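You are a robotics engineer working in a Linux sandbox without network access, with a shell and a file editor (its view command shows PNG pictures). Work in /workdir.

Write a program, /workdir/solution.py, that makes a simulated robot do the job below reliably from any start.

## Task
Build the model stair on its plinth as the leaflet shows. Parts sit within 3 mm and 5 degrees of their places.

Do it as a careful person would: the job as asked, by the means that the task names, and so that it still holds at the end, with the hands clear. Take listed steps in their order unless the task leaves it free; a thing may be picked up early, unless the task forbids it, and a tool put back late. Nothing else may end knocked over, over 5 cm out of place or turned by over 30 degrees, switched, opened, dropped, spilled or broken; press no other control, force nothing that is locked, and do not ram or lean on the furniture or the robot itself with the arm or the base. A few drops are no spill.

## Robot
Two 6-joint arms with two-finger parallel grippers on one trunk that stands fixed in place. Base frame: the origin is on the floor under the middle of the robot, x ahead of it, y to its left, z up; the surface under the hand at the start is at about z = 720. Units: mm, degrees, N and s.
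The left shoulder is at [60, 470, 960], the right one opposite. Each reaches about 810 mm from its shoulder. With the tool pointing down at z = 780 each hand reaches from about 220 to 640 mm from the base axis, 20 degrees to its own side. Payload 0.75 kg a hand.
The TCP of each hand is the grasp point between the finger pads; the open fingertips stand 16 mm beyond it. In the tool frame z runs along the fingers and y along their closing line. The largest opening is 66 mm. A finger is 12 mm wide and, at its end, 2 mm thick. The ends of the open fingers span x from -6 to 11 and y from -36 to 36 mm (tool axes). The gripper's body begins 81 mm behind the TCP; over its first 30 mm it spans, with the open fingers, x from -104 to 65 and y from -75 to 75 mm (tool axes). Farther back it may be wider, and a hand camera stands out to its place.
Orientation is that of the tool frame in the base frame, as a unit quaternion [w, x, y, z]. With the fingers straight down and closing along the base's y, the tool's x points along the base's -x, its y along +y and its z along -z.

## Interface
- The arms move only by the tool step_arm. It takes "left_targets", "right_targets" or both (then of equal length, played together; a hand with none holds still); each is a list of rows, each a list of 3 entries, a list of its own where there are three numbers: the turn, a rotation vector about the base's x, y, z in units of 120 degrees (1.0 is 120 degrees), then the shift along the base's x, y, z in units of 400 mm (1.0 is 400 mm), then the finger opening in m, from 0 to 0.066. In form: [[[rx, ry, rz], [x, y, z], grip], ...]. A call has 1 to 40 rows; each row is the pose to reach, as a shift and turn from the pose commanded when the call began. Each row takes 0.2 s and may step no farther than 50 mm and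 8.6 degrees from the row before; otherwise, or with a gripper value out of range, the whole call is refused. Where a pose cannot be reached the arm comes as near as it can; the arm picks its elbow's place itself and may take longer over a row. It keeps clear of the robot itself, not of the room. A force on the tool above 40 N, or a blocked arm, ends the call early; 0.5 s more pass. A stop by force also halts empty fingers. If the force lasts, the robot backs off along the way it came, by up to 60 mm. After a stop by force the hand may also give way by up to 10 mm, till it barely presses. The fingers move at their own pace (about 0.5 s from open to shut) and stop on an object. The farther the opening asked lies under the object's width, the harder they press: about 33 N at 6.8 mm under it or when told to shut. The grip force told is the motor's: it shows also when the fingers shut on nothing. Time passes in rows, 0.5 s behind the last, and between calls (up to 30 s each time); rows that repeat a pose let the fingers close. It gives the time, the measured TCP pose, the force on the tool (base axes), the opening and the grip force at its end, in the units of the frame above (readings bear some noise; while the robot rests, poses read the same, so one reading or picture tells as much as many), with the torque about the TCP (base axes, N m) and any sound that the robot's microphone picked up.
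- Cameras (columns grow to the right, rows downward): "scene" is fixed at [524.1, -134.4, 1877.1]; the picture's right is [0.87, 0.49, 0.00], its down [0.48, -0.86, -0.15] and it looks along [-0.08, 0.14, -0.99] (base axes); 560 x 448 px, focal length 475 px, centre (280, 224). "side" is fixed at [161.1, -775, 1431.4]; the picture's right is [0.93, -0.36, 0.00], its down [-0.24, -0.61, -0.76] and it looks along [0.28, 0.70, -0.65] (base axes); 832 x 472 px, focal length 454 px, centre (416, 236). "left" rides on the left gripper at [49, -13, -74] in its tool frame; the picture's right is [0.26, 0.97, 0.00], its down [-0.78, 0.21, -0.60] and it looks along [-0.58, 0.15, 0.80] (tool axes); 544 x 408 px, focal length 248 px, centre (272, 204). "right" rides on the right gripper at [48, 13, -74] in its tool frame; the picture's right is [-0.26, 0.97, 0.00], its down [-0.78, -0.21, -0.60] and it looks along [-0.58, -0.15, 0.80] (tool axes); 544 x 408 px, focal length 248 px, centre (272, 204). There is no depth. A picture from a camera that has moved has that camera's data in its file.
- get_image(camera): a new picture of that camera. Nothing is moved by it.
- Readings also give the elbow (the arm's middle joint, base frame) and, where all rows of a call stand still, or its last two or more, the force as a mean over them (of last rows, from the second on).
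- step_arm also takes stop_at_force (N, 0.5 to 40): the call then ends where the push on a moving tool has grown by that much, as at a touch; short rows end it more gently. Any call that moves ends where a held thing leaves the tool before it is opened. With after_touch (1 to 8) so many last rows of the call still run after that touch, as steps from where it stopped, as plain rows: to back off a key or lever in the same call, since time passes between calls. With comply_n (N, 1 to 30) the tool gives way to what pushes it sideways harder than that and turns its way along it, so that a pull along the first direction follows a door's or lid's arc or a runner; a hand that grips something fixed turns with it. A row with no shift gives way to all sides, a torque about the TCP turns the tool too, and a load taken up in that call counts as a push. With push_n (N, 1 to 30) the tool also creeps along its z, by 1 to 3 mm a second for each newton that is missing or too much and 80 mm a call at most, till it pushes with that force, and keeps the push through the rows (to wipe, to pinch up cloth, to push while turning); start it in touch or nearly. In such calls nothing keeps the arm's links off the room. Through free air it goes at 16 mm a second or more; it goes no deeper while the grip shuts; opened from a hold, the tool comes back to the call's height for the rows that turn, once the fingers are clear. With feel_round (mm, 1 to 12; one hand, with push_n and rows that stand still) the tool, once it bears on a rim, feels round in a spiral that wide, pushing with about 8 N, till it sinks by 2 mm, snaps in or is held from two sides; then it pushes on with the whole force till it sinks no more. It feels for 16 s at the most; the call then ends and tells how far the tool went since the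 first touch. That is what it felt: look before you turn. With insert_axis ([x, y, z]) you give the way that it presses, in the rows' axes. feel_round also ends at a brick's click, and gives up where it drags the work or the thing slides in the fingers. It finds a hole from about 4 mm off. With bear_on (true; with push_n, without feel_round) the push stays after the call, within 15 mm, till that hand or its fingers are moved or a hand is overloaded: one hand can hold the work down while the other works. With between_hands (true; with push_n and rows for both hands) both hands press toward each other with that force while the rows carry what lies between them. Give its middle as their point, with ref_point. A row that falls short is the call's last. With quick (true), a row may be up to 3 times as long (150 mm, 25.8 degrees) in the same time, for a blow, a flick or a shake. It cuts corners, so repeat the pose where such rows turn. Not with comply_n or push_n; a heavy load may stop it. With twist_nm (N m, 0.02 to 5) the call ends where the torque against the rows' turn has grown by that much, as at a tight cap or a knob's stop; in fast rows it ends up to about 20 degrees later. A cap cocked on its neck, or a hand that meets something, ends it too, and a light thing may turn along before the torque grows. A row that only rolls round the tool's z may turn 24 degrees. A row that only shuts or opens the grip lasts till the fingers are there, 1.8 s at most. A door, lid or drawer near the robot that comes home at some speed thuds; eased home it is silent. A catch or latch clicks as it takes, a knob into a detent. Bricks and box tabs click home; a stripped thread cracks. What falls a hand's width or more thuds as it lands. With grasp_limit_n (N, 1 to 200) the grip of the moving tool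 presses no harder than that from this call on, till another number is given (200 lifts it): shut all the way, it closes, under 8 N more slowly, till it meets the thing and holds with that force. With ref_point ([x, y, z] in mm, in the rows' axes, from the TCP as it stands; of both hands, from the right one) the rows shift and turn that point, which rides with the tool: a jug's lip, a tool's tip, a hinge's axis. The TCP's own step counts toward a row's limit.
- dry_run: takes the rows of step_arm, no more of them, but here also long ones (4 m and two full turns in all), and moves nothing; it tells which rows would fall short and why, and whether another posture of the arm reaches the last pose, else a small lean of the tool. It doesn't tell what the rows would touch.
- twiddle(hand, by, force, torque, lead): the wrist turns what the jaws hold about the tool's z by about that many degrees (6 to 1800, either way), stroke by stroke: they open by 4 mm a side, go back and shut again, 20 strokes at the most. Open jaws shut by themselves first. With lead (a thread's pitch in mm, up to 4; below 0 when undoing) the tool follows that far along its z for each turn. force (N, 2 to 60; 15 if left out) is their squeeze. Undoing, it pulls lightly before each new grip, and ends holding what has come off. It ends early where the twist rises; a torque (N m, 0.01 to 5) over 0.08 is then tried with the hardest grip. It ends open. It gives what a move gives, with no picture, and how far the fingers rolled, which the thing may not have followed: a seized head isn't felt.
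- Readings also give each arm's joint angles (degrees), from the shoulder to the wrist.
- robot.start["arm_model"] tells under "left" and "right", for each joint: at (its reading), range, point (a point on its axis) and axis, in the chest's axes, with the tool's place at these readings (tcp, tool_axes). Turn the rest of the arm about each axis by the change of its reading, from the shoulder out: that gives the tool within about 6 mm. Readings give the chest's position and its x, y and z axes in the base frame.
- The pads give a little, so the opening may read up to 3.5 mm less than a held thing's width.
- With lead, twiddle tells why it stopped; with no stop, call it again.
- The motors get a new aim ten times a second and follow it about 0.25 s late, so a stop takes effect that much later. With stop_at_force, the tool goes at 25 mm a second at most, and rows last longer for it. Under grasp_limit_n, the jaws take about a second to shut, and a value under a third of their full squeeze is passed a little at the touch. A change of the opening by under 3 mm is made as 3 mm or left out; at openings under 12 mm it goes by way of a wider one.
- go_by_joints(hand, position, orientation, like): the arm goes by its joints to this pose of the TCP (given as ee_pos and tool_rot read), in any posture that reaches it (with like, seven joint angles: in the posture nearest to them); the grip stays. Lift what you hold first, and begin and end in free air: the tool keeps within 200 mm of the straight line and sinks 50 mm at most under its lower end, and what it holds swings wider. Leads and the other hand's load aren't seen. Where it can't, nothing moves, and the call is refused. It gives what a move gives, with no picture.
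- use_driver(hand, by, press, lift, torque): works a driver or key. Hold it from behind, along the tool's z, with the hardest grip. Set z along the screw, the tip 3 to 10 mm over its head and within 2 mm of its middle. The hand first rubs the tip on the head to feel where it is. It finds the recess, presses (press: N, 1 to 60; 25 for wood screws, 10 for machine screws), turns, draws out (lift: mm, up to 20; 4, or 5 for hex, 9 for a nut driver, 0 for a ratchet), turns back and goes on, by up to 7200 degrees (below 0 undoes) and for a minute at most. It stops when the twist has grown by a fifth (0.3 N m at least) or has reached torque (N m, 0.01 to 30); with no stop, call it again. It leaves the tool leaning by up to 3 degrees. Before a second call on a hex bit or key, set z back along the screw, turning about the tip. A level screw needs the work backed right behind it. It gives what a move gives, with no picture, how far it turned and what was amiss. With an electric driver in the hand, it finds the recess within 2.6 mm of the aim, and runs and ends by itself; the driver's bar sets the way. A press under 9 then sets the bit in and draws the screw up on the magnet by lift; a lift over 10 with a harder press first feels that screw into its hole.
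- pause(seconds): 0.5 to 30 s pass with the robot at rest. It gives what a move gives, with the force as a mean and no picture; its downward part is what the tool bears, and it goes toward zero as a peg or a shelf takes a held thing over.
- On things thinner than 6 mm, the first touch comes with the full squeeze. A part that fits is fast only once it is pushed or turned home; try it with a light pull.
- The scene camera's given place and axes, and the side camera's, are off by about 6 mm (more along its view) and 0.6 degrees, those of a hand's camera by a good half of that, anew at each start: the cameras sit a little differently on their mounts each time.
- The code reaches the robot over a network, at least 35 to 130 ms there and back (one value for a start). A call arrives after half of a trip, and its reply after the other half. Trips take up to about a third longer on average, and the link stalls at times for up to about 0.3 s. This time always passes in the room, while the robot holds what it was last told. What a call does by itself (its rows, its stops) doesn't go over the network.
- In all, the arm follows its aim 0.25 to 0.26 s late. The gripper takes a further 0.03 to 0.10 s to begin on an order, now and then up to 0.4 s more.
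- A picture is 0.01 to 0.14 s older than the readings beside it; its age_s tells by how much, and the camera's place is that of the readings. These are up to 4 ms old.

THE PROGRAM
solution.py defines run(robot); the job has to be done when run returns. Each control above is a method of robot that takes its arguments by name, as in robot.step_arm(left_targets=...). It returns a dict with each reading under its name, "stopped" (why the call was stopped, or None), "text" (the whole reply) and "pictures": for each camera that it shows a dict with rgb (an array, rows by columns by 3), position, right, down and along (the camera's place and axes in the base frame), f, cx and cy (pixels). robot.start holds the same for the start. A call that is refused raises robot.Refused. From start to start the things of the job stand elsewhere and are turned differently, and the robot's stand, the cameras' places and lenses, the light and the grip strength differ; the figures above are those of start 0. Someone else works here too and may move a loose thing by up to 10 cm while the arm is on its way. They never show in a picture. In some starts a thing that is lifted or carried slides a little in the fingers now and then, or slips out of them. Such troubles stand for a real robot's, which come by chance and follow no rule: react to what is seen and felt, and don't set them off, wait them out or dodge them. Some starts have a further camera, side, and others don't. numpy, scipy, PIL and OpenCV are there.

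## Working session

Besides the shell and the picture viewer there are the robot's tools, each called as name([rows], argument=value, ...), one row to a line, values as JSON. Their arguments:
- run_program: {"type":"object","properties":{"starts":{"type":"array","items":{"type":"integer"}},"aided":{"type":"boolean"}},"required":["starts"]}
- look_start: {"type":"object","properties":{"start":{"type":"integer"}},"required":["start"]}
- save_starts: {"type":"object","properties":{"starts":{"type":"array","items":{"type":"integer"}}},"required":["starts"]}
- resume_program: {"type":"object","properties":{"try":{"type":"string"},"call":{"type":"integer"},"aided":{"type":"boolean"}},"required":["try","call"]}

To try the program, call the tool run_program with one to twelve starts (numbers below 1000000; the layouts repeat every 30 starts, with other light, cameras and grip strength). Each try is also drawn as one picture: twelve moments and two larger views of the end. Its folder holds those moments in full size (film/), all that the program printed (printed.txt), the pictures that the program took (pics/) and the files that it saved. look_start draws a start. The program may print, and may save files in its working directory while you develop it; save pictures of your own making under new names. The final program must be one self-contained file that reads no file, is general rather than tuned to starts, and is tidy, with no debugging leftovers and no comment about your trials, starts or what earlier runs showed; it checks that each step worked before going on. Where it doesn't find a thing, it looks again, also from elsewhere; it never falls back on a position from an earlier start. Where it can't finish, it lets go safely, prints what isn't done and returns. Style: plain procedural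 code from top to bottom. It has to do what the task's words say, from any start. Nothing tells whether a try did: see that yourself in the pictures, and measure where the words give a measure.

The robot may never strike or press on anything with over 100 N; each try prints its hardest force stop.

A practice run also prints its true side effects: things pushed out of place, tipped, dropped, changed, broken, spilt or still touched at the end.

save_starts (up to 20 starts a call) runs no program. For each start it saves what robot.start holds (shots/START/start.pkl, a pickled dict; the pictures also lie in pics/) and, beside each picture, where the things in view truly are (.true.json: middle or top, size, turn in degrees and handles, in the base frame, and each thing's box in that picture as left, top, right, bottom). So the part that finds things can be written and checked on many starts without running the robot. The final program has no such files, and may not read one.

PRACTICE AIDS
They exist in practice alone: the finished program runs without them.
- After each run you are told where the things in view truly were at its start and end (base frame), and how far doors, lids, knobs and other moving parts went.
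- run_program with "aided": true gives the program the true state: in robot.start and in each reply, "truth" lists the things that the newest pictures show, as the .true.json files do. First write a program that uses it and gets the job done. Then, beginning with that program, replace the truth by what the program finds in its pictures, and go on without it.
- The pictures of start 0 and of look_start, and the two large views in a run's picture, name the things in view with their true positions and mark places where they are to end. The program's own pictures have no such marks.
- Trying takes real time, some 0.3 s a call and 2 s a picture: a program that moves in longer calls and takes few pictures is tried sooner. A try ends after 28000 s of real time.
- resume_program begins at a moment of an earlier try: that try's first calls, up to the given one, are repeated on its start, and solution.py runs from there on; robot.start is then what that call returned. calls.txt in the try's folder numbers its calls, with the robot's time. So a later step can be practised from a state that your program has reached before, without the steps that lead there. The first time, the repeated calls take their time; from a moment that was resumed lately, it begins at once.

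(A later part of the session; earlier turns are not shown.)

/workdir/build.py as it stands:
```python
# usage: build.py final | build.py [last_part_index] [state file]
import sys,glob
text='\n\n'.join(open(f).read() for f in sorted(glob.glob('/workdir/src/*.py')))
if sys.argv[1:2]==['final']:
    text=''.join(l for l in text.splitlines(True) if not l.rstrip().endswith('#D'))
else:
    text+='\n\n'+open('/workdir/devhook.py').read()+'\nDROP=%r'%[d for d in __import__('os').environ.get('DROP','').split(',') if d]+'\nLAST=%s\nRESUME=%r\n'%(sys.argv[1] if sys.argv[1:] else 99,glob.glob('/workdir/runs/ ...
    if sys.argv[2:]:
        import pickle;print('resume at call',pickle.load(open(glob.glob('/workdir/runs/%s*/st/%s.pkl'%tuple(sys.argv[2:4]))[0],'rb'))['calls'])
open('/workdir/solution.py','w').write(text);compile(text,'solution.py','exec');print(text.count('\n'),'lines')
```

```bash
cd /workdir; cp solution.py old/v10_dev.py; python3 build.py final; sed -n 1,640p solution.py
```

```text
2042 lines
"""Builds the model stair with two arms, guided by the hand cameras. Lengths are in mm, angles in degrees."""
import cv2
import numpy as np
from scipy.linalg import block_diag
from scipy.sparse.csgraph import dijkstra
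from scipy.spatial import ConvexHull
from scipy.spatial.distance import cdist
from scipy.spatial.transform import Rotation

# ---------------------------------------------------------------- rigid frames

EX, EY, EZ = np.eye(3)
CHANCE = np.random.default_rng(0)
CROSS = np.cross(np.eye(3), np.eye(3)[:, None]).reshape(3, 9)


def turn(vector):
    K = (np.radians(vector) @ CROSS).reshape(np.shape(vector) + (3,))
    angle = np.radians(size(vector))[..., None, None] + 1e-12
    return np.eye(3) + np.sin(angle) / angle * K + 2 * (np.sin(angle / 2) / angle) ** 2 * (K @ K)


def turn_of(R):
    R = R[..., :3, :3]
    return np.degrees(Rotation.from_matrix(R.reshape(-1, 3, 3)).as_rotvec()).reshape(R.shape[:-1])


def frame(p=(0, 0, 0), R=np.eye(3)):
    p = np.asarray(p, float)
    T = np.zeros(np.broadcast_shapes(p.shape[:-1], R.shape[:-2]) + (4, 4))
    T[..., :3, :3], T[..., :3, 3], T[..., 3, 3] = R, p, 1
    return T


def spin(axis, angle):
    return frame(R=turn(np.multiply.outer(angle, axis)))


def inverse(T):
    R = np.swapaxes(T[..., :3, :3], -1, -2)
    return frame(-(R @ T[..., :3, 3:])[..., 0], R)


def carry(T, points):
    points = np.asarray(points, float)
    if points.ndim == 1:
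        return T[..., :3, :3] @ points + T[..., :3, 3]
    return points @ np.swapaxes(T[..., :3, :3], -1, -2) + T[..., None, :3, 3]


def motion(x, pivot=np.zeros(3)):
    """The rigid motion that turns by x[3:] about pivot and shifts by x[:3]."""
    R = turn(x[..., 3:])
    return frame(pivot + x[..., :3] - R @ pivot, R)


def gap(A, B, pivot=None):
    """The shift and turn, about pivot (B's origin if left out), that take frame B to frame A."""
    pivot = B[:3, 3] if pivot is None else pivot
    M = A @ inverse(B)
    return np.concatenate([carry(M, pivot) - pivot, turn_of(M)], -1)


def any_turns(count):
    return Rotation.from_quat(CHANCE.normal(size=(count, 4))).as_matrix()


def unit(v):
    return v / (np.linalg.norm(v, axis=-1, keepdims=True) + 1e-12)


def size(v):
    return np.linalg.norm(v, axis=-1)


def variances(*deviations):
    return np.diag(np.square(np.array(deviations, float)))


# ---------------------------------------------------------------- solid shapes and their edges

BENCH, WHITE, OAK, WALNUT, BOARD, HOLE, BLACK, PAPER = range(8)


def hull(corners, stuff):
    """A convex piece from its corners: its bounding planes and its edges."""
    corners = np.array(corners, float)
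    planes = ConvexHull(corners).equations
    planes = planes[np.unique(np.round(planes, 4) + 0.0, axis=0, return_index=True)[1]]
    on = np.abs(corners @ planes[:, :3].T + planes[:, 3]) < 0.02
    edges = [(corners[i], corners[j]) for i in range(len(corners)) for j in range(i) if (on[i] & on[j]).sum() > 1]
    return dict(planes=planes, edges=edges, stuff=stuff, corners=corners)


def corners_of(x0, x1, y0, y1, z0, z1):
    return [(x, y, z) for x in (x0, x1) for y in (y0, y1) for z in {z0, z1}]


def blocks(boxes, stuff, cuts=()):
    """Convex pieces that fill boxes (x0, x1, y0, y1, z0, z1) less the boxes in cuts."""
    boxes = [np.reshape(b, (3, 2)).astype(float) for b in boxes]
    for cut in cuts:
        cut, kept = np.reshape(cut, (3, 2)), []
        for b in boxes:
            if (np.minimum(b[:, 1], cut[:, 1]) - np.maximum(b[:, 0], cut[:, 0]) < 1e-6).any():
                kept.append(b)
                continue
            for axis in (2, 1, 0):
                for side, sign in ((0, 1), (1, -1)):
                    if sign * (cut[axis, side] - b[axis, side]) > 1e-6:
                        kept.append(b.copy())
                        kept[-1][axis, 1 - side] = b[axis, side] = cut[axis, side]
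        boxes = kept
    return [hull(corners_of(*b.ravel()), stuff) for b in boxes]


def thinned(points, spacing):
    """The indices of one point from each occupied cell of a grid."""
    return np.sort(np.unique(np.round(points / spacing + 0.13), axis=0, return_index=True)[1])


def bore(x, y, z, radius):
    """Points and tangents round the mouth of an upright hole."""
    return [(x + radius * np.cos(a), y + radius * np.sin(a), z, -np.sin(a), np.cos(a), 0) for a in np.arange(12) * np.pi / 6]


def shape(pieces, lathes=(), holes=(), step=2.5):
    """A thing's shape. Lathes are upright: (x, y, [(z, radius), ...], stuff). Holes are given by their level mouths."""
    edges = [edge for piece in pieces for edge in piece['edges']]
    pieces, rounds = list(pieces), []
    ring = [(np.cos(a), np.sin(a)) for a in np.arange(8) * np.pi / 4]
    for x, y, profile, stuff in lathes:
        for (z0, r0), (z1, r1) in zip(profile, profile[1:]):
            if z1 > z0:
                pieces.append(hull([(x + 0.96 * r * c, y + 0.96 * r * s, z) for z, r in ((z0, r0), (z1, r1))
                                    for c, s in ring], stuff))
                n = max(1, round(np.hypot(z1 - z0, r1 - r0) / step))
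                rounds += [(x, y, z0 + (z1 - z0) * t, r0 + (r1 - r0) * t, (r1 - r0) / (z1 - z0), stuff)
                           for t in (np.arange(n) + 0.5) / n]
    count = max(len(p['planes']) for p in pieces)
    planes = np.array([np.vstack([p['planes']] + [p['planes'][:1]] * (count - len(p['planes']))) for p in pieces])
    lows, highs = (np.array([end(p['corners'], 0) for p in pieces]) for end in (np.min, np.max))
    corners = np.vstack([p['corners'] for p in pieces])
    peaks = corners[ConvexHull(corners).vertices]
    form = dict(planes=planes, stuff=np.array([p['stuff'] for p in pieces]), lows=lows, highs=highs, low=lows.min(0),
                high=highs.max(0), rounds=np.reshape(rounds, (-1, 6)), corners=corners, peaks=peaks[thinned(peaks, 10)],
                step=step)
    points, tangents = [np.zeros((0, 3))], [np.zeros((0, 3))]
    for a, b in edges:
        n = max(1, round(size(b - a) / step))
        points.append(a + np.outer((np.arange(n) + 0.5) / n, b - a))
        tangents.append(np.tile(unit(b - a), (n, 1)))
    points, tangents = np.vstack(points), np.vstack(tangents)
    u = unit(np.cross(tangents, [0.31, 0.57, 0.76]))
    v = np.cross(tangents, u)
    filled = sum((depth_in(form, points + 0.1 * (u * np.cos(a) + v * np.sin(a))) > 0).astype(int)
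                 for a in np.arange(16) * np.pi / 8 + 0.1)
    keep = np.flatnonzero((filled > 0) & (filled < 16) & (filled != 8))
    keep = keep[thinned(points[keep], step / 2)]
    rims = np.reshape(holes, (-1, 6))
    form.update(points=np.vstack([points[keep], rims[:, :3]]), tangents=np.vstack([tangents[keep], rims[:, 3:]]),
                rim=np.arange(len(keep) + len(rims)) >= len(keep))
    return form


def heights_over(form, points):
    """How far each point (in the shape's frame) lies outside the farthest plane of each piece."""
    planes = form['planes']
    return ((points @ planes[..., :3].reshape(-1, 3).T).reshape(len(points), *planes.shape[:2]) + planes[..., 3]).max(2)


def depth_in(form, points):
    return -heights_over(form, points).min(1)


def skin_of(form, spacing):
    """Points that stand for a shape when it is moved among others."""
    axes = [np.linspace(a, b, int((b - a) / (2 * spacing)) + 2) for a, b in zip(form['low'], form['high'])]
    inner = np.stack(np.meshgrid(*axes), -1).reshape(-1, 3)
    points = np.vstack([form['corners'], form['points'], form['rounds'][:, :3], inner[depth_in(form, inner) > -0.1]])
    return points[thinned(points, spacing)]


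def room(balls, radii, bodies, enough=30.0):
    """For each set of balls (set by ball by 3) its least distance from the bodies, up to enough."""
    points, radii = balls.reshape(-1, 3), np.broadcast_to(radii, balls.shape[:-1]).ravel()
    least, near_each = np.full(len(points), float(enough)), radii + enough
    low, high = (points - near_each[:, None]).min(0), (points + near_each[:, None]).max(0)
    for form, T in bodies:
        middle, half = carry(T, (form['low'] + form['high']) / 2), np.abs(T[:3, :3]) @ (form['high'] - form['low']) / 2
        if (middle - half > high).any() or (middle + half < low).any():
            continue
        near = np.flatnonzero(np.abs(points[:, 1] - middle[1]) < half[1] + near_each)
        for axis in (0, 2):
            near = near[np.abs(points[near, axis] - middle[axis]) < half[axis] + near_each[near]]
        local = (points[near] - T[:3, 3]) @ T[:3, :3]
        rough = size(np.maximum(np.maximum(form['low'] - local, local - form['high']), 0)) - radii[near]
        keep = rough < np.maximum(least.reshape(len(balls), -1).min(1)[near // balls.shape[1]], 0)
        near, local = near[keep], local[keep]
        if len(near):
            boxed = size(np.maximum(np.maximum(form['lows'] - local[:, None], local[:, None] - form['highs']), 0))
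            apart = np.maximum(heights_over(form, local), np.where(boxed > 0, boxed, -99)).min(1)
            least[near] = np.minimum(least[near], apart - radii[near])
    return least.reshape(len(balls), -1).min(1)


def cast(bodies, origin, rays):
    """Where rays from origin first meet a body: the multiple of each ray, the stuff and the face's normal."""
    reach, stuff, normal = np.full(len(rays), 1e6), np.full(len(rays), BENCH), np.tile(EZ, (len(rays), 1))
    for form, T in bodies:
        o, d = (origin - T[:3, 3]) @ T[:3, :3], rays @ T[:3, :3] + 1e-9
        a, b = (form['low'] - o) / d, (form['high'] - o) / d
        near = np.flatnonzero(np.maximum(np.minimum(a, b).max(1), 0) < np.minimum(np.maximum(a, b).min(1), reach))
        if not len(near):
            continue
        planes = form['planes']
        slope = (d[near] @ planes[..., :3].reshape(-1, 3).T).reshape(len(near), *planes.shape[:2])
        t = -(planes[..., :3] @ o + planes[..., 3]) / slope
        entries = np.where(slope < 0, t, -1e9)
        enter = entries.max(2)
        enter[(enter > np.where(slope > 0, t, 1e9).min(2)) | (enter < 0)] = 1e7
        piece, rows = enter.argmin(1), np.arange(len(near))
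        first = enter[rows, piece] < reach[near]
        rows, piece, near = rows[first], piece[first], near[first]
        reach[near], stuff[near] = enter[rows, piece], form['stuff'][piece]
        normal[near] = planes[piece, entries[rows, piece].argmax(1), :3] @ T[:3, :3].T
    return reach, stuff, normal


# ---------------------------------------------------------------- the arms
# Joint angles are waist, shoulder, elbow and three of the wrist, each counted about +z or +y of its link.

SHOULDERS = dict(left=(60, 470, 960), right=(60, -470, 960))
LOWEST, HIGHEST = np.array([-150, -70, 24, -166, 10, -166]), np.array([150, 66, 170, 166, 112, 166])
PLAY, SOFTNESS = np.array([0.12, 0.2, 0.14, 0.09, 0.11, 0.08]), np.array([0, 1, 0.8, 4.4, 1.7, 0])
LEVERS = np.array([11, 11, 9, 3.5, 4.5, 2.5])
ARM_DOUBT = variances(1.2, 1, 1, 3, 3, 3, 14, 14, 10, 0.5, 0.5, 0.7, 1, 1, 1, 0.4, 0.4, 0.4, 0.5, 0.5, 0.5, 0.12, 0.12, 0.12)
WIDEST = 66


def links_of(q):
    """The frames of upper arm, forearm and tool, seen from the shoulder."""
    waist, shoulder, elbow, roll, pitch, twist = np.moveaxis(q, -1, 0)
    upper = spin(EZ, waist) @ spin(EY, shoulder)
    fore = upper @ frame((60, 0, 300)) @ spin(EY, elbow)
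    return upper, fore, fore @ frame(300 * EZ) @ spin(EZ, roll) @ spin(EY, pitch) @ spin(EZ, twist) @ frame(199.7 * EZ)


def joints_of(T):
    """The joint angles for tool frames seen from the shoulder; what is out of reach gives a straight elbow."""
    x, y, z = np.moveaxis(carry(T, -199.7 * EZ), -1, 0)
    upper, crook = np.hypot(60, 300), np.arctan2(60, 300)
    bend = np.arccos(np.clip((x * x + y * y + z * z - upper ** 2 - 300 ** 2) / (600 * upper), -1, 1))
    lean = np.arctan2(np.hypot(x, y), z) - np.arctan2(300 * np.sin(bend), upper + 300 * np.cos(bend))
    waist = np.arctan2(y, x)
    R = (spin(EY, -np.degrees(lean + bend)) @ spin(EZ, -np.degrees(waist)) @ T)[..., :3, :3]
    return np.degrees(np.stack([waist, lean - crook, bend + crook, np.arctan2(R[..., 1, 2], R[..., 0, 2]),
                                np.arccos(np.clip(R[..., 2, 2], -1, 1)), np.arctan2(R[..., 2, 1], -R[..., 2, 0])], -1))


def leeway(q):
    return np.minimum(q - LOWEST, HIGHEST - q).min(-1)


def tool_at(arm, q, errors=None):
    """Where the tool truly is at joint readings q.

    The errors are six joint offsets and the shifts and turns of the shoulder, of the tool, and of the tool just here."""
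    e = arm['errors'] if errors is None else errors
    return arm['base'] @ motion(e[..., 6:12]) @ links_of(q + e[..., :6])[2] @ motion(e[..., 12:18] + e[..., 18:])


def joints_for(arm, T):
    e = arm['errors']
    return joints_of(inverse(arm['base'] @ motion(e[6:12])) @ T @ inverse(motion(e[12:18] + e[18:]))) - e[:6]


def tool(arm):
    return tool_at(arm, arm['q'])


def finger_shape(side, whole):
    tip, heel = corners_of(-1.6, 8.5, 0, 1.9, 16, 16), corners_of(-19.5, 18.1, 5.1, 24.1, -33.3, -33.3)
    knuckle = corners_of(-26, 30.5, 6, 27, -52, -42) + corners_of(-21, 22, 8.5, 28, -57, -57)
    pieces = [tip + heel, heel + knuckle, corners_of(-20.6, 20.3, 8.5, 27.5, -81, -57)]
    return shape([hull(np.multiply(p, (1, side, 1)), BLACK) for p in pieces[:3 if whole else 1]], step=3 if whole else 1.5)


def palm_shape(side):
    return shape(blocks([(-23, 26, -75, 75, -112, -81), (-36, 36, -60, 60, -114, -107), (-40, 25, -28, 28, -215, -112),
                         (45, 66, 13 * side - 12, 13 * side + 12, -92, -70), (-112, -62, -23, 23, -137, -93),
                         (-70, -36, -15, 15, -150, -115)], BLACK), step=8)


FINGERS = {side: finger_shape(side, True) for side in (1, -1)}
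BLADES = {side: finger_shape(side, False) for side in (1, -1)}
PALMS = dict(left=palm_shape(-1), right=palm_shape(1))
UPPER_ARM = shape(blocks([(-30, 30, -36, 36, -30, 330), (30, 90, -36, 36, 265, 335)], BLACK), step=20)
FOREARM = shape(blocks([(-32, 32, -36, 36, -30, 325)], BLACK), step=20)
FINGER_SKIN = skin_of(FINGERS[1], 6)
PALM_SKINS = {name: skin_of(form, 14) for name, form in PALMS.items()}
UPPER_SKIN, FORE_SKIN = skin_of(UPPER_ARM, 35), skin_of(FOREARM, 30)


def finger_points(opening):
    """Points on both fingers in the tool frame, for one opening or for each of several."""
    one = FINGER_SKIN + np.multiply.outer(opening, EY / 2)[..., None, :]
    return np.concatenate([one, one * (1, -1, 1)], -2)


def hand_bodies(name, T, opening):
    return [(FINGERS[side], T @ frame(side * opening / 2 * EY)) for side in (1, -1)] + [(PALMS[name], T)]


def limbs_at(arm, q):
    upper, fore, _ = links_of(q + arm['errors'][:6])
    base = arm['base'] @ motion(arm['errors'][6:12])
    return base @ upper, base @ fore


def arm_bodies(arm):
    upper, fore = limbs_at(arm, arm['q'])
    return hand_bodies(arm['name'], tool(arm), arm['width']) + [(UPPER_ARM, upper), (FOREARM, fore)]


def read_tool(reading, name):
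    w, x, y, z = reading[name + '_tool_rot']
< truncated lines 329-378 >
... its sag and, the way it heads, by its friction."""
    upper, fore, T = links_of(q)
    elbow, wrist, hand = fore[:3, 3], carry(fore, 300 * EZ), carry(T, -100 * EZ)
    moments = [0 * EZ, 7 * elbow + 10 * wrist + 11 * hand, 10 * wrist + 11 * hand - 21 * elbow] + [11 * (hand - wrist)] * 3
    axes = [EZ, upper[:3, 1], fore[:3, 1], fore[:3, 2], (fore @ spin(EZ, q[3]))[:3, 1], T[:3, 2]]
    sag = SOFTNESS * (np.cross(moments, EZ) * axes).sum(1) / 1e4
    return q + sag + arm['sag'] + heading * (PLAY + 0.55 * np.abs(sag) + arm['play'])


def steps_between(a, b, pace):
    """Joint angles that lead from a to b in rows of a length that goes with pace."""
    way = links_of(np.linspace(a, b, 25))[2]
    shift, twist = size(np.diff(way[:, :3, 3], axis=0)), size(turn_of(way[1:] @ inverse(way[:-1])))
    count = int(24 * max(shift.max() / 46, twist.max() / 8, np.abs(b - a).max() / 24 / 12) / pace) + 1
    return list(np.linspace(a, b, count + 1)[1:])


def send(world, arm, aims):
    """Leads an arm's aim through joint angles; tells whether it got there with all that it held."""
    rows, held = [row for a, b in zip([arm['aim']] + aims, aims) for row in steps_between(a, b, 1)], arm['held']
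    while rows:
        batch, rows = np.array(rows[:40]), rows[40:]
        steps = gap(links_of(batch)[2], links_of(arm['aim'])[2])
        targets = [[list(step[3:] / 120), list(step[:3] / 400), arm['opening'] / 1000] for step in steps]
        reply = take_readings(world, world['robot'].step_arm(**{arm['name'] + '_targets': targets}))
        arm['aim'] = batch[-1]
        if reply['stopped']:
            set_aim(world, arm, reply)
        if reply['stopped'] or arm['held'] is not held:
            return False
    return True


def drive(world, arm, path, pace):
    """Takes the joints through path, and at its end lets go of the lead that their friction needs."""
    aims, heading = [], np.zeros(6)
    for a, b in zip([arm['q']] + list(path), path):
        turned = np.where(np.abs(b - a) * LEVERS > 0.25, np.sign(b - a), heading)
        aims += [aim_for(arm, q, turned) for q in [a] * (turned != heading).any().item() + steps_between(a, b, pace)]
        heading = turned
    arm['heading'] = heading
    return send(world, arm, aims + [aims[-1]] * 2 + [aim_for(arm, path[-1], 0)])


def learn(arm, goal):
    """Corrects the arm's leads by how far its last move missed the joint angles goal."""
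    miss = 0.28 * np.clip(goal - arm['q'], -0.6, 0.6) * np.abs(arm['heading'])
    arm['sag'] = 0.97 * arm['sag'] + 0.75 * miss
    arm['play'] = 0.97 * arm['play'] + 0.25 * miss * arm['heading']


def follow(world, arm, poses, pace):
    """Moves the tool in straight lines through poses."""
    path = []
    for begin, end in zip([tool(arm), *poses], poses):
        step = gap(end, begin)
        count = int(max(size(step[:3]) / 20, size(step[3:]) / 4)) + 1
        path += list(joints_for(arm, motion(np.outer(np.arange(1, count + 1) / count, step), begin[:3, 3]) @ begin))
    smooth = np.abs(np.diff([arm['q']] + path, axis=0)).max() < 40
    return smooth and leeway(np.array(path)).min() > -6 and drive(world, arm, path, pace)


def glide(world, arm, T, pace=0.3):
    """Moves the tool through free air to T, and learns from how it arrives."""
    arrived = follow(world, arm, [T], pace)
    learn(arm, joints_for(arm, T) if arrived else arm['q'])
    return arrived


def set_fingers(world, arm, opening):
    if opening != arm['opening']:
        arm['opening'] = opening
        send(world, arm, [arm['aim']] * 3)


# ---------------------------------------------------------------- the kit
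# The bench frame has its origin on the bench top under the middle of the flight; the stair rises toward -y.

GOING, RISE = 44, 30
PITCH = np.degrees(np.arctan2(RISE, GOING))
STEPS = range(4)


def plinth_shape():
    grooves = [(x - 7.15, x + 7.15, -88.1, 88.3, 12, 99) for x in (-42, 42)] + [(-42, 42, 78.7, 85.3, 14, 99)]
    base = blocks([(-72, 72, -157, 138, 0, 21.8)], WALNUT, grooves + [(34.85, 49.15, 101.85, 116.15, 5, 99)])
    walls = blocks([(-49.3, 49.3, -144.2, -88.1, 21.8, 134.2)], WHITE, [(-34.6, 34.6, -91.1, 0, 0, 999)])
    top = blocks([(-57, 57, -148, -88.5, 134.2, 141.8)], OAK,
                 [(-35, 35, -91.1, 0, 0, 999), (34.85, 49.15, -112.15, -97.85, 0, 999)])
    return shape(base + walls + top)


def string_shape(side):
    fronts, tops = [88 - GOING * k for k in STEPS], [32 + RISE * k for k in STEPS]
    slot = (2.1, 9) if side < 0 else (-9, -2.1)
    board = blocks([(-7.1, 7.1, y - GOING, y, 0, z) for y, z in zip(fronts, tops)], WHITE,
                   [(*slot, y - 9.15, y - 3.05, z - RISE, 999) for y, z in zip(fronts, tops)])
    dowels = [(0, y - 33.2, [(z, 2.4), (z + 4.8, 2.4), (z + 7.2, 1.4)], OAK) for y, z in zip(fronts, tops)]
    return shape(board, dowels, [bore(0, y - 19.7, z, 3.1) for y, z in zip(fronts, tops) if side > 0])


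def tread_shape():
    board = blocks([(-57, 57, -24, 26.1, -4, 4), (-34.3, 34.3, -26.5, -24, -4, 4)], OAK)
    holes = ((-42, -13.3, 2.7), (42, -13.3, 2.7), (42, 0.2, 3.9))
    return shape(board, holes=[bore(x, y, z, radius) for x, y, radius in holes for z in (4, -4)])


def post_shape(height):
    return shape(blocks([(-9.9, 9.9, -9.9, 9.9, 0, height), (-6.9, 6.9, -6.9, 6.9, -16, 0)], OAK,
                        [(-4.4, 4.4, -20, 20, height - 33.5, 999)]))


def spindle_shape():
    profile = [(-20, 1.9), (-17, 2.9), (0, 2.9), (0, 5.9), (20.5, 5.9), (22, 5.3), (24.5, 5.7), (29.5, 4.8), (38, 6),
               (71, 4.2), (74.5, 5.4), (79, 4.5), (88, 4.3), (88, 3), (101, 3), (104, 1.8)]
    return shape([], [(0, 0, profile, WHITE)], step=2)


def rail_shape():
    """The handrail as it lies on the bench, its lower end toward +y."""
    level, slope = spin(EX, PITCH), np.tan(np.radians(PITCH))
    section = [(side * x, z) for side in (1, -1) for x, z in ((7.9, 0), (7.9, 12.5), (4, 17))]
    bar = hull([(x, end * 116.9 - z * slope, z) for x, z in section for end in (1, -1)], OAK)
    lower = hull(carry(frame((0, 116.9, 0)) @ level, corners_of(-4, 4, -1, 9, 1.7, 13.2)), OAK)
    upper = hull(carry(frame((0, -116.9, 0)) @ level, corners_of(-4, 4, -8.5, 1, 6.7, 19.3)), OAK)
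    groove = [(3.3 * side, y, 0, 0, side, 0) for side in (1, -1) for y in np.arange(-96, 97, 4)]
    return shape([bar, lower, upper], holes=groove, step=2)


def cap_shape():
    base = hull(corners_of(-14.4, 14.4, -14.4, 14.4, 0, 10.4) + corners_of(-10.5, 10.5, -10.5, 10.5, 14, 14), OAK)
    ball = [(24.1 + 9.5 * np.sin(a), 9.5 * np.cos(a)) for a in np.radians(np.linspace(-62, 85, 11))]
    return shape([base], [(0, 0, [(14, 4.5)] + ball, OAK)], step=1.5)


PLINTH = plinth_shape()
RACKS = [shape(blocks([box], BOARD)) for box in (
    (-18, 78, -413, -205, 0, 15.6), (-52, 52, 190, 342, 0, 11.8), (-197, -129, 95, 439, 0, 7.8),
    (-128, -92, -374, -214, 0, 23.7), (-183, -67, -451, -407, 0, 21.7))]
BENCH_TOP = shape(blocks([(-275, 410, -600, 600, -200, 0)], BENCH), step=200)
LEAFLET = shape([hull([(x, y, z) for y in (-210, 210) for x, z in ((0, 0), (150, 260), (200, 0))], PAPER)], step=8)
PAD = 3.4
PINCH = np.array([PAD, 0, 12])


def kind_of(form, stuff, pinches, turns, rests, ways, feet, step=10, snug=False, slim=False, dropped=False,
            leans=(11, -11, 22, -22)):
    """A kind of part with all the grasps on it.

    A pinch is (point, closing axis, width, how far the fingertips pass the point, cost); turns are those about z that
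    leave the part the same, rests the turns in which it can lie. A way is (cost, poses) and leads into the part's place;
    its second pose is just short of touching. Feet are the points that have to meet the stair. A slim part is best
    held with its tip toward the hand's camera; a dropped one is lined up and let go without touching the stair."""
    grasps, facts, ring = [], [], spin(EY, np.arange(0, 360, step))[:, None] @ spin(EZ, np.array([0, 180]))
    throat = np.linspace((PAD, 0, -10), (PAD, 0, -80), 15)
    for point, closing, width, beyond, cost in pinches:
        side = unit(np.cross(closing, EX if closing[2] == 1 else EZ))
        across = frame(point, np.array([side, closing, np.cross(side, closing)]).T)
        T = across @ ring.reshape(-1, 4, 4) @ frame((-PAD, 0, beyond - 16))
        buried = (depth_in(form, carry(T, throat).reshape(-1, 3)) > 0).reshape(len(T), -1).sum(1)
        T, buried = T[buried < 8], buried[buried < 8]
        free = room(carry(T, np.vstack([finger_points(width + 4)] + list(PALM_SKINS.values()))), 0, [(form, np.eye(4))], 2)
        grasps += list(T[free > 0.5])
        facts += [(width, cost + 0.4 * count) for count in buried[free > 0.5]]
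    turns, middle = spin(EZ, np.arange(turns) * 360 / turns), (form['low'] + form['high']) / 2
    rests = frame(R=turn(np.array(rests))) @ frame(-middle)
    rests = frame(np.outer(carry(rests, form['corners'])[..., 2].min(1), -EZ)) @ rests
    widths, costs = np.tile(np.transpose(facts), len(turns))
    extent = form['high'] - form['low']
    inner = form['low'] + np.outer(np.arange(900), (0.8192, 0.671, 0.5497)) % 1 * extent
    return dict(form=form, stuff=stuff, skin=skin_of(form, 7), grasps=(turns[:, None] @ grasps).reshape(-1, 4, 4),
                widths=widths, costs=costs, families=len(grasps), turns=turns, feet=np.array(feet, float),
                rests=rests, ways=ways, middle=middle, extent=extent, inner=inner[depth_in(form, inner) > 0.5][:60],
                snug=snug, slim=slim, dropped=dropped, leans=leans)


def way_down(first, above, last=(0, 0)):
    """Three poses, each at (y, z) from a part's place."""
    return [frame((0, y, z)) for y, z in (first, above, last)]


def ways_dropping(way, *drops):
    """A way, and dearer ones in which the part is let go that high over its place."""
    return [(0, way)] + [(drop / 2, way[:-1] + [frame(drop * EZ)]) for drop in drops]


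def string_kind(side):
    spots = [(70, 20), (50, 20), (25, 50), (5, 50), (-15, 80), (-34, 80), (-56, 110), (-74, 110), (-20, 60), (-58, 90),
             (-74, 60), (-74, 14), (-25, 14), (25, 14)]
    pinches = [((0, y, z), EX, 14.2, 4, abs(y + 21) / 35) for y, z in spots] + [((0, -66, z), EY, 44, 3, 2) for z in (114, 117)]
    pinches += [((0, -66, 104), EY, 44, 3, 3), ((0, 71, 16), EZ, 32, 3, 5)]
    tipped = [frame((0, 88, 0)) @ pose @ spin(EX, -5.5) @ frame((0, -88, 0)) for pose in way_down((8, 40), (0, 14))]
    return kind_of(string_shape(side), WHITE, pinches, 1, [(0, 0, 0), (0, 90, 0), (0, -90, 0), (90, 0, 0)],
                   [(0, way_down((12, 40), (1, 14))), (4, tipped)], [(0, 88, 0), (0, -88, 0)], snug=True)


def riser_kind():
    pinches = [((x, 0, z), EY, 5.6, 4, abs(x) / 30 + (z > 9) / 2) for x in (-28, -14, 0, 14, 28) for z in (8, 11, -8)]
    pinches += [((x, 0, 0), EZ, 30, 1.2, 1) for x in (-30, 0, 30)]
    return kind_of(shape(blocks([(-39.5, 39.5, -2.8, 2.8, -15, 15)], WHITE), step=2), WHITE, pinches, 2,
                   [(0, 0, 0), (90, 0, 0)], ways_dropping(way_down((4, 50), (0, 34)), 4, 9), [(-39.5, 0, -15), (39.5, 0, -15)])


def tread_kind():
    ends = [(55, 0), (56.2, 0), (57.4, 0), (55.5, 2), (57, 2), (55, -2), (56.5, -2)]
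    pinches = [((side * x, 1, z), EY, 50.1, 3.5, 1 + abs(z) / 2) for x, z in ends for side in (1, -1)]
    pinches += [((x, -0.2, 0), EY, 52.6, beyond, (beyond < 4) / 2) for x in (-22, 0, 22) for beyond in (2.5, 6)]
    pinches += [((x, y, 0), EZ, 8, 4, 1.5) for x, y in ((-48, 8), (48, 8), (0, 18), (0, -18))]
    return kind_of(tread_shape(), OAK, pinches, 1, [(0, 0, 0), (0, 180, 0)], [(0, way_down((12, 36), (5, 14), (-0.2, 10.5)))],
                   [(-42, -13.3, -4), (42, -13.3, -4)], dropped=True)


def post_kind(height):
    pinches = [((0, 0, z), axis, 19.8, 5, abs(z - 60) / 60) for z in (14, 40, 65, height - 46) for axis in (EX, EY)]
    pinches += [((0, 0, height - 16), EX, 19.8, 5, 1)]
    return kind_of(post_shape(height), OAK, pinches, 2, [(0, 0, 0), (90, 0, 0), (0, 90, 0)],
                   [(0, way_down((0, 42), (0, 20)))], [(0, 0, -16), (0, 0, 0)])


def spindle_kind():
    pinches = [((0, 0, z), EY, width, 4, abs(z - 35) / 80) for z, width in ((9, 12), (36, 12), (58, 10), (78, 9.5))]
    return kind_of(spindle_shape(), WHITE, pinches, 18, [(90, 0, 0)], [(0, way_down((0, 45), (0, 24)))],
                   [(0, 0, -20), (0, 0, 0)], 15, slim=True)


def rail_kind():
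    pinches = [((0, y, z), axis, width, 4, abs(y) / 50) for y in np.arange(-8, 9) * 13.4 - 2
               for z, axis, width in ((7, EX, 15.8), (8.5, EZ, 17))]
    pinches += [((0, y, 2.5), EX, 15.8, 2, 4) for y in (-30, 0, 30)]
    pinches += [((0, -118, 8.5), EX, 15.8, 3, 3.5)] + [((0, y, 8.5), EX, 8, 1, 5) for y in (117, -128.5)]
    ways = [(0, [spin(EX, PITCH) @ pose @ spin(EX, -PITCH) for pose in way_down((0, 70), (0, 46))])]
    return kind_of(rail_shape(), OAK, pinches, 1, [(0, roll, 0) for roll in (0, 90, -90, 131, -131, 180)], ways,
                   [(0, 120, 0), (0, -120, 0)])


def cap_kind():
    pinches = [((x, 0, 5.2), EY, 28.8, 3, abs(x) / 20) for x in (-8, 0, 8)]
    pinches += [((0, 0, 24.1), carry(spin(EZ, yaw) @ spin(EX, tilt), EY), 19, 4, 2 + tilt / 15)
                for yaw in range(0, 90, 10) for tilt in (0, 10, 19, 26)]
    return kind_of(cap_shape(), OAK, pinches, 4, [(0, 0, 0), (105, 0, 0)], [(0, way_down((0, 34), (0, 10)))],
                   [(10, 10, 0), (-10, -10, 0)], leans=())


def parts_list():
    """The parts in the leaflet's order: each with its place, and with its place in a rack unless it lies loose."""
    riser, tread, spindle, cap = riser_kind(), tread_kind(), spindle_kind(), cap_kind()
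    rows = [('plain string', string_kind(-1), (-42, 0, 12), (0, -309, 6)),
            ('bored string', string_kind(1), (42, 0, 12), (60, -309, 6))]
    rows += [(f'riser {k + 1}', riser, (0, 81.9 - GOING * k, 29 + RISE * k), (0, 209 + 38 * k, 19)) for k in STEPS]
    rows += [(f'tread {k + 1}', tread, (0, 68.1 - GOING * k, 48 + RISE * k), None) for k in STEPS]
    rows += [('short post', post_kind(139.5), (42, 109, 22), (-158, -429, 22)),
             ('tall post', post_kind(157), (42.1, -105.4, 142), (-92, -429, 22))]
    rows += [(f'spindle {k + 1}', spindle, (42, 68.3 - GOING * k, 52 + RISE * k), (-110, -234 - 40 * k, 24)) for k in STEPS]
    rows += [('handrail', rail_kind(), (42, 2, 193.2), None), ('lower cap', cap, (42, 109, 155), None),
             ('upper cap', cap, (42, -105, 292.5), None)]
    return [dict(name=name, kind=kind, place=frame(place) @ spin(EX, -PITCH * (name == 'handrail')), holder=None,
                 T=None if rack is None else frame(rack), racked=rack is not None, done=False, rests=kind['rests'][:1],
                 last=np.array(rack or (-160, 0, 0)), racks=[frame(row[3]) for row in rows if row[1] is kind and rack])
            for name, kind, place, rack in rows]


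# ---------------------------------------------------------------- matching shapes to pictures

# Brightness and redness (red less blue) of each stuff's upturned face.
```

```bash
cd /workdir; sed -n 326,380p solution.py; sed -n 636,845p solution.py
```

```text
def read_tool(reading, name):
    w, x, y, z = reading[name + '_tool_rot']
    return frame(np.subtract(reading[name + '_ee_pos'], SHOULDERS[name]), Rotation.from_quat([x, y, z, w]).as_matrix())


def camera_of(picture):
    axes = np.array([picture['right'], picture['down'], picture['along']]).T
    return frame(picture['position'], Rotation.from_matrix(axes).as_matrix())


def new_arm(start, name, errors, span):
    """All that is known of an arm; its errors are that span of the world's."""
    T = read_tool(start, name)
    mount = inverse(frame(SHOULDERS[name]) @ T) @ camera_of(start['pictures'][name])
    q = joints_of(T)
    return dict(name=name, base=frame(SHOULDERS[name]), q=q, aim=q, width=start[name + '_width'], opening=WIDEST,
                held=None, read=T, skew=np.zeros(6), read_mount=mount, mount=mount, errors=errors[span], span=span,
                sag=np.zeros(6), play=np.zeros(6), heading=np.zeros(6))


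def take_readings(world, reply):
    """Notes where the arms are and what they have lost; the error that a tool has just where it stands fades as it moves on."""
    for name, arm in world['arms'].items():
        arm['read'] = read_tool(reply, name)
        q, local = joints_of(arm['read'] @ motion(arm['skew'])), slice(arm['span'].stop - 6, arm['span'].stop)
        kept = np.exp(-size((q - arm['q']) * LEVERS) / 150)
        world['errors'][local] *= kept
        world['doubt'][local] *= kept
        world['doubt'][:, local] *= kept
        world['doubt'][local, local] += (1 - kept ** 2) * ARM_DOUBT[18:, 18:]
        arm.update(q=q, width=reply[name + '_width'])
        part = arm['held']
        if part and arm['opening'] == 0 and arm['width'] < 0.4 * part['width']:
            part.update(T=None, last=(tool(arm) @ part['T'])[:3, 3], holder=None, rests=part['kind']['rests'])
            arm['held'] = None
    return reply


def set_aim(world, arm, reading):
    """Commands the pose at which the arm stands, so that its aim is known from here on."""
    name = arm['name']
    arm['aim'] = joints_of(read_tool(reading, name))
    try:
        take_readings(world, world['robot'].go_by_joints(hand=name, position=reading[name + '_ee_pos'],
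                                                         orientation=reading[name + '_tool_rot'],
                                                         like=reading[name + '_joint angles']))
    except world['robot'].Refused as refusal:
        print(f'The {name} arm stays as it stands: {refusal}')


def aim_for(arm, q, heading):
    """The aim that brings the joints to rest at q: it leads each by its sag and, the way it heads, by its friction."""
    upper, fore, T = links_of(q)
    elbow, wrist, hand = fore[:3, 3], carry(fore, 300 * EZ), carry(T, -100 * EZ)
    moments = [0 * EZ, 7 * elbow + 10 * wrist + 11 * hand, 10 * wrist + 11 * hand - 21 * elbow] + [11 * (hand - wrist)] * 3


# ---------------------------------------------------------------- matching shapes to pictures

# Brightness and redness (red less blue) of each stuff's upturned face.
TONES = np.array([(125, 3), (215, 0), (125, 90), (72, 42), (130, 50), (35, 12), (35, 0), (200, 0)], float)
REDNESS_WEIGHT = 1.3


def view_of(picture, camera):
    """A picture made ready for matching; camera is its believed frame."""
    rgb = picture['rgb'].astype(np.float32)
    tones = np.dstack([rgb.mean(2), REDNESS_WEIGHT * (rgb[..., 0] - rgb[..., 2])])
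    return dict(rgb=picture['rgb'], tones=cv2.GaussianBlur(tones, (0, 0), 0.6), T=camera, f=picture['f'],
                centre=np.array([picture['cx'], picture['cy']]) - 0.5, extent=np.array(rgb.shape[1::-1]))


def project(view, points):
    q = (points - view['T'][:3, 3]) @ view['T'][:3, :3]
    depth = np.maximum(q[..., 2], 1e-3)
    return q[..., :2] / depth[..., None] * view['f'] + view['centre'], depth


def rays_of(view, pixels):
    flat = (np.asarray(pixels, float) - view['centre']) / view['f']
    return np.concatenate([flat, np.ones(flat.shape[:-1] + (1,))], -1) @ view['T'][:3, :3].T


def outline(form, T, eye):
    """Points and tangents on a body's edges and, as seen from eye, on the outlines of its round pieces."""
    x, y, z, r, slope, stuff = form['rounds'].T
    o = carry(inverse(T), eye)
    cosine = (r + slope * (o[2] - z)) / (np.hypot(o[0] - x, o[1] - y) + 1e-9)
    points, tangents = [form['points']], [form['tangents']]
    inner, side = [np.where(form['rim'], HOLE, -1)], [np.cross(EZ, form['tangents'])]
    for sign in (1, -1):
        angle = np.arctan2(o[1] - y, o[0] - x) + sign * np.arccos(np.clip(cosine, -1, 1))
        c, s, seen = np.cos(angle), np.sin(angle), np.abs(cosine) < 0.97
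        points.append(np.c_[x + r * c, y + r * s, z][seen])
        tangents.append(unit(np.c_[slope * c, slope * s, np.ones(len(c))])[seen])
        inner.append(stuff[seen].astype(int))
        side.append(unit(np.c_[-c, -s, slope])[seen])
    R = T[:3, :3].T
    return carry(T, np.vstack(points)), np.vstack(tangents) @ R, np.concatenate(inner), np.vstack(side) @ R


def sight(view, wanted, others, screens=(), spacing=4.0, limit=1000):
    """The edges of the wanted bodies that the view should show, each with the change of tone expected across it.

    Others may hide them; screens are bodies known only roughly, near which nothing is taken."""
    eye, bodies = view['T'][:3, 3], list(wanted) + list(others)
    points, tangents, inner, side = map(np.concatenate, zip(*(outline(form, T, eye) for form, T in wanted)))
    pixels, depth = project(view, points)
    along = project(view, points + 0.5 * tangents)[0] - pixels
    inside = (pixels > 5).all(1) & (pixels < view['extent'] - 6).all(1)
    keep = np.flatnonzero((depth > 25) & inside & (size(along) * depth > 0.125 * view['f']))
    keep = keep[thinned(np.c_[pixels[keep], spacing * np.abs(unit(along[keep])), depth[keep]], spacing)]
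    keep = keep[cast(bodies, eye, points[keep] - eye)[0] > 1 - 0.35 / depth[keep]]
    keep = keep[np.linspace(0, len(keep) - 1, min(len(keep), 2 * limit)).astype(int)]
    for offset in ((0, 0), (5, 0), (-5, 0), (0, 5), (0, -5)) if screens else ():
        keep = keep[cast(screens, eye, rays_of(view, pixels[keep] + offset))[0] > depth[keep] + 12]
    points, tangents, inner, side, pixels, depth = (a[keep] for a in (points, tangents, inner, side, pixels, depth))
    across = unit(along[keep])[:, ::-1] * [-1, 1]
    inward = np.sign(((project(view, points + 0.3 * side)[0] - pixels) * across).sum(1))
    sides = []
    for sign in (-1, 1):
        reach, stuff, normal = cast(bodies + list(screens), eye, rays_of(view, pixels + sign * 0.7 * across))
        own = (inner >= 0) & (inward == sign)
        stuff[own], normal[own], reach[own] = inner[own], EX, depth[own]
        sides.append((stuff, normal, TONES[stuff] * (0.68 + 0.32 * np.maximum(normal[:, 2:], -0.5)), reach))
    (stuff_a, normal_a, tone_a, reach_a), (stuff_b, normal_b, tone_b, reach_b) = sides
    change = (tone_b - tone_a) * [1, REDNESS_WEIGHT]
    sure = (stuff_a != stuff_b) & (size(change) > 0.15 * (tone_a[:, 0] + tone_b[:, 0]))
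    change = np.where(sure[:, None], change, (tone_a + tone_b) * [1, REDNESS_WEIGHT])
    keep = (stuff_a != stuff_b) | ((normal_a * normal_b).sum(1) < 0.9) | (np.abs(reach_b - reach_a) > 0.03 * depth)
    keep = np.flatnonzero(keep)
    keep = keep[thinned(np.c_[pixels[keep], spacing * np.abs(across[keep]), spacing * sure[keep]], spacing)]
    keep = keep[np.linspace(0, len(keep) - 1, min(len(keep), limit)).astype(int)]
    return dict(view=view, points=points[keep], tangents=tangents[keep], across=across[keep], sure=sure[keep],
                change=unit(change[keep]), weight=np.where(sure[keep], 1, 0.25), rim=inner[keep] == HOLE)


def some(edges, keep):
    return {key: value if key == 'view' else value[keep] for key, value in edges.items()}


def strength_of(edges, steps):
    """How well changes of tone (edge by place by tone) agree with those expected: 0 to 1, and the contrast.

    Where both sides are of one stuff, only the brightness may change, either way."""
    bright, red = edges['change'].T[..., None]
    along, astray = steps[..., 0] * bright + steps[..., 1] * red, np.abs(steps[..., 1] * bright - steps[..., 0] * red)
    agree = np.maximum(np.where(edges['sure'][:, None], along, np.abs(along) - 1.5 * astray), 0)
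    return agree ** 2 / (agree ** 2 + 0.12 ** 2), agree


def cross_sections(edges, M, reach):
    """The picture sampled across each edge once moved by M: pixels, directions, offsets, match and contrast."""
    view, points = edges['view'], carry(M, edges['points'])
    pixels = project(view, points)[0]
    along = unit(project(view, points + 0.5 * edges['tangents'] @ M[:3, :3].T)[0] - pixels)
    across = along[:, ::-1] * [-1, 1]
    offsets = np.arange(-reach - 1, reach + 1.01, 0.5)
    tones = 0
    for slide in (-1.3, 0, 1.3):
        at = (pixels[:, None] + offsets[:, None] * across[:, None] + slide * along[:, None]).astype(np.float32)
        tones = tones + cv2.remap(view['tones'], at, None, cv2.INTER_LINEAR, borderMode=cv2.BORDER_REPLICATE) / 3
    level = cv2.blur(tones[..., 0], (13, 1), borderType=cv2.BORDER_REPLICATE)[:, 2:-2, None]
    return (pixels, across, offsets[2:-2], *strength_of(edges, (tones[:, 4:] - tones[:, :-4]) / (level + 25)))


def peaks_of(offsets, match, contrast):
    """The local maxima of each cross-section: their exact offsets and their match (0 elsewhere)."""
    before, here, after = contrast[:, :-2], contrast[:, 1:-1], contrast[:, 2:]
    peak = (here > before) & (here >= after)
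    shift = np.where(peak, 0.25 * (before - after) / np.minimum(before - 2 * here + after, -1e-9), 0)
    return offsets[1:-1] + shift, np.where(peak, match[:, 1:-1], 0)


def slopes_of(view, points, across, pivot):
    """How far points move along across (pixels) for each mm of shift and each degree of turn about pivot."""
    R = view['T'][:3, :3]
    q = (points - view['T'][:3, 3]) @ R
    q[:, 2] = np.maximum(q[:, 2], 5)
    pull = np.c_[across, -(across * q[:, :2]).sum(1) / q[:, 2]] * (view['f'] / q[:, 2:]) @ R.T
    return np.c_[pull, np.radians(np.cross(points - pivot, pull))]


def settle(sets, pivot, spread, start=np.zeros(6), widths=(2.0, 1.3, 0.8), mean=np.zeros(6)):
    """The rigid motion of the edges in sets that fits their pictures best.

    spread is the covariance of that motion's shift and turn about pivot, beforehand, about mean.
    Gives the shift and turn, their covariance, and how well the edges match: 0 to 1."""
    x, belief, trust = start, np.linalg.inv(spread), np.concatenate([edges['weight'] for edges in sets])
    for width in widths:
        M, lines = motion(x, pivot), []
        for edges in sets:
            _, across, offsets, match, contrast = cross_sections(edges, M, np.ceil(2.5 * width + 1))
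            slopes = slopes_of(edges['view'], carry(M, edges['points']), across, pivot + x[:3])
            lines.append((slopes, *peaks_of(offsets, match, contrast)))
        slopes, places, match = map(np.concatenate, zip(*lines))
        step = np.zeros(6)
        for _ in range(4):
            near = match * np.exp(-0.5 * ((places - (slopes @ step)[:, None]) / width) ** 2)
            weight = near.sum(1)
            aim = (near * places).sum(1) / (weight + 1e-9)
            weight = weight / (weight + 0.3) * trust ** min(0.7 * width, 2) / (2 * width) ** 2
            total = belief + slopes.T @ (slopes * weight[:, None])
            step = np.linalg.solve(total, slopes.T @ (weight * aim) - belief @ (x - mean))
        x = np.r_[x[:3] + step[:3], turn_of(turn(step[3:]) @ turn(x[3:]))]
    return x, np.linalg.inv(total), near.max(1) @ trust / np.where(trust < 1, trust / 2, trust).sum()


def scan(edges, pivot, trials, blur):
    """A rough match, summed over the edges, for each of their trial shifts and turns."""
    view, total, scores = edges['view'], edges['weight'].sum(), []
    edges = some(edges, np.sort(np.argsort(np.arange(len(edges['weight'])) * 0.618 % 1 / edges['weight'])[:250]))
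    soft = cv2.GaussianBlur(view['tones'], (0, 0), blur)
    field = np.dstack([cv2.Sobel(soft, -1, 1, 0), cv2.Sobel(soft, -1, 0, 1)]) * (0.2 * blur) / (soft[..., :1] + 25)
    for chunk in np.array_split(trials, len(trials) // 400 + 1):
        M = motion(chunk, pivot)
        pixels = project(view, carry(M, edges['points']))[0]
        along = unit(project(view, carry(M, edges['points'] + 0.5 * edges['tangents']))[0] - pixels)
        at = sampled(field, pixels)
        steps = at[..., 2:] * along[..., :1] - at[..., :2] * along[..., 1:]
        scores.append(np.average(strength_of(edges, steps.transpose(1, 0, 2))[0], 0, edges['weight']))
    return total * np.concatenate(scores)


def distinct_best(scores, places, apart, count):
    """The indices of the highest scores among sets of points that lie that far from each other."""
    scores, best = np.array(scores, float), []
    for _ in range(count):
        best.append(scores.argmax())
        scores[size(places - places[best[-1]]).mean(1) < apart] -= 1e4
    return best


def seek(sets, pivot, spread, trials=None):
    """settle, where the edges may lie too far from their places for that alone: from the best of many trial motions."""
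    root = np.linalg.cholesky(spread).T
    few = [(edges['view'], edges['points'][::len(edges['points']) // 12 + 1]) for edges in sets]
    span = np.sqrt(((spots_of(few, pivot, 0.1 * root) - spots_of(few, pivot, np.zeros(6))) ** 2).sum((0, 2)).mean()) * 10
    if span < 1.5:
        return settle(sets, pivot, spread)
    if trials is None:
        trials = CHANCE.normal(size=(int(min(3000, 30 * span ** 2)), 6)) @ root * 1.25
    for blur, count, width in ((min(5, 1 + span / 5), 24, 0.3), (min(3, 1 + span / 10), 10, 0.12), (1.5, 4, 0)):
        scores = sum(scan(edges, pivot, trials, blur) for edges in sets)
        best = distinct_best(scores, spots_of(few, pivot, trials), 1.5 * blur, count)
        near = CHANCE.normal(size=(int(np.clip(5 * span, 12, 70)), 1, 6)) @ root * width * min(1, 25 / span)
        starts, trials = trials[best], np.vstack([trials[best], (trials[best] + near).reshape(-1, 6)])
    results = [settle(sets, pivot, spread, start, (4.0, 3.0, 2.0, 1.3, 0.8)) for start in [np.zeros(6), *starts]]
    total = sum(edges['weight'].sum() for edges in sets)
    return max(results + [settle(sets, pivot, spread)], key=lambda r: total * r[2] - r[0] @ np.linalg.solve(spread, r[0]))


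def spots_of(few, pivot, x):
    return np.concatenate([project(view, carry(motion(x, pivot), points))[0] for view, points in few], -2)


def sampled(field, pixels):
    return cv2.remap(field, np.clip(pixels, -9, 9999).astype(np.float32), None, cv2.INTER_LINEAR)


def grid(*spans):
    """Trial motions: every combination of six (half range, step) spans; 0 for one that stays fixed."""
    axes = [np.arange(-(s[0] // s[1]), s[0] // s[1] + 1) * s[1] if s else [0.0] for s in spans]
    return np.stack(np.meshgrid(*axes, indexing='ij'), -1).reshape(-1, 6)
```

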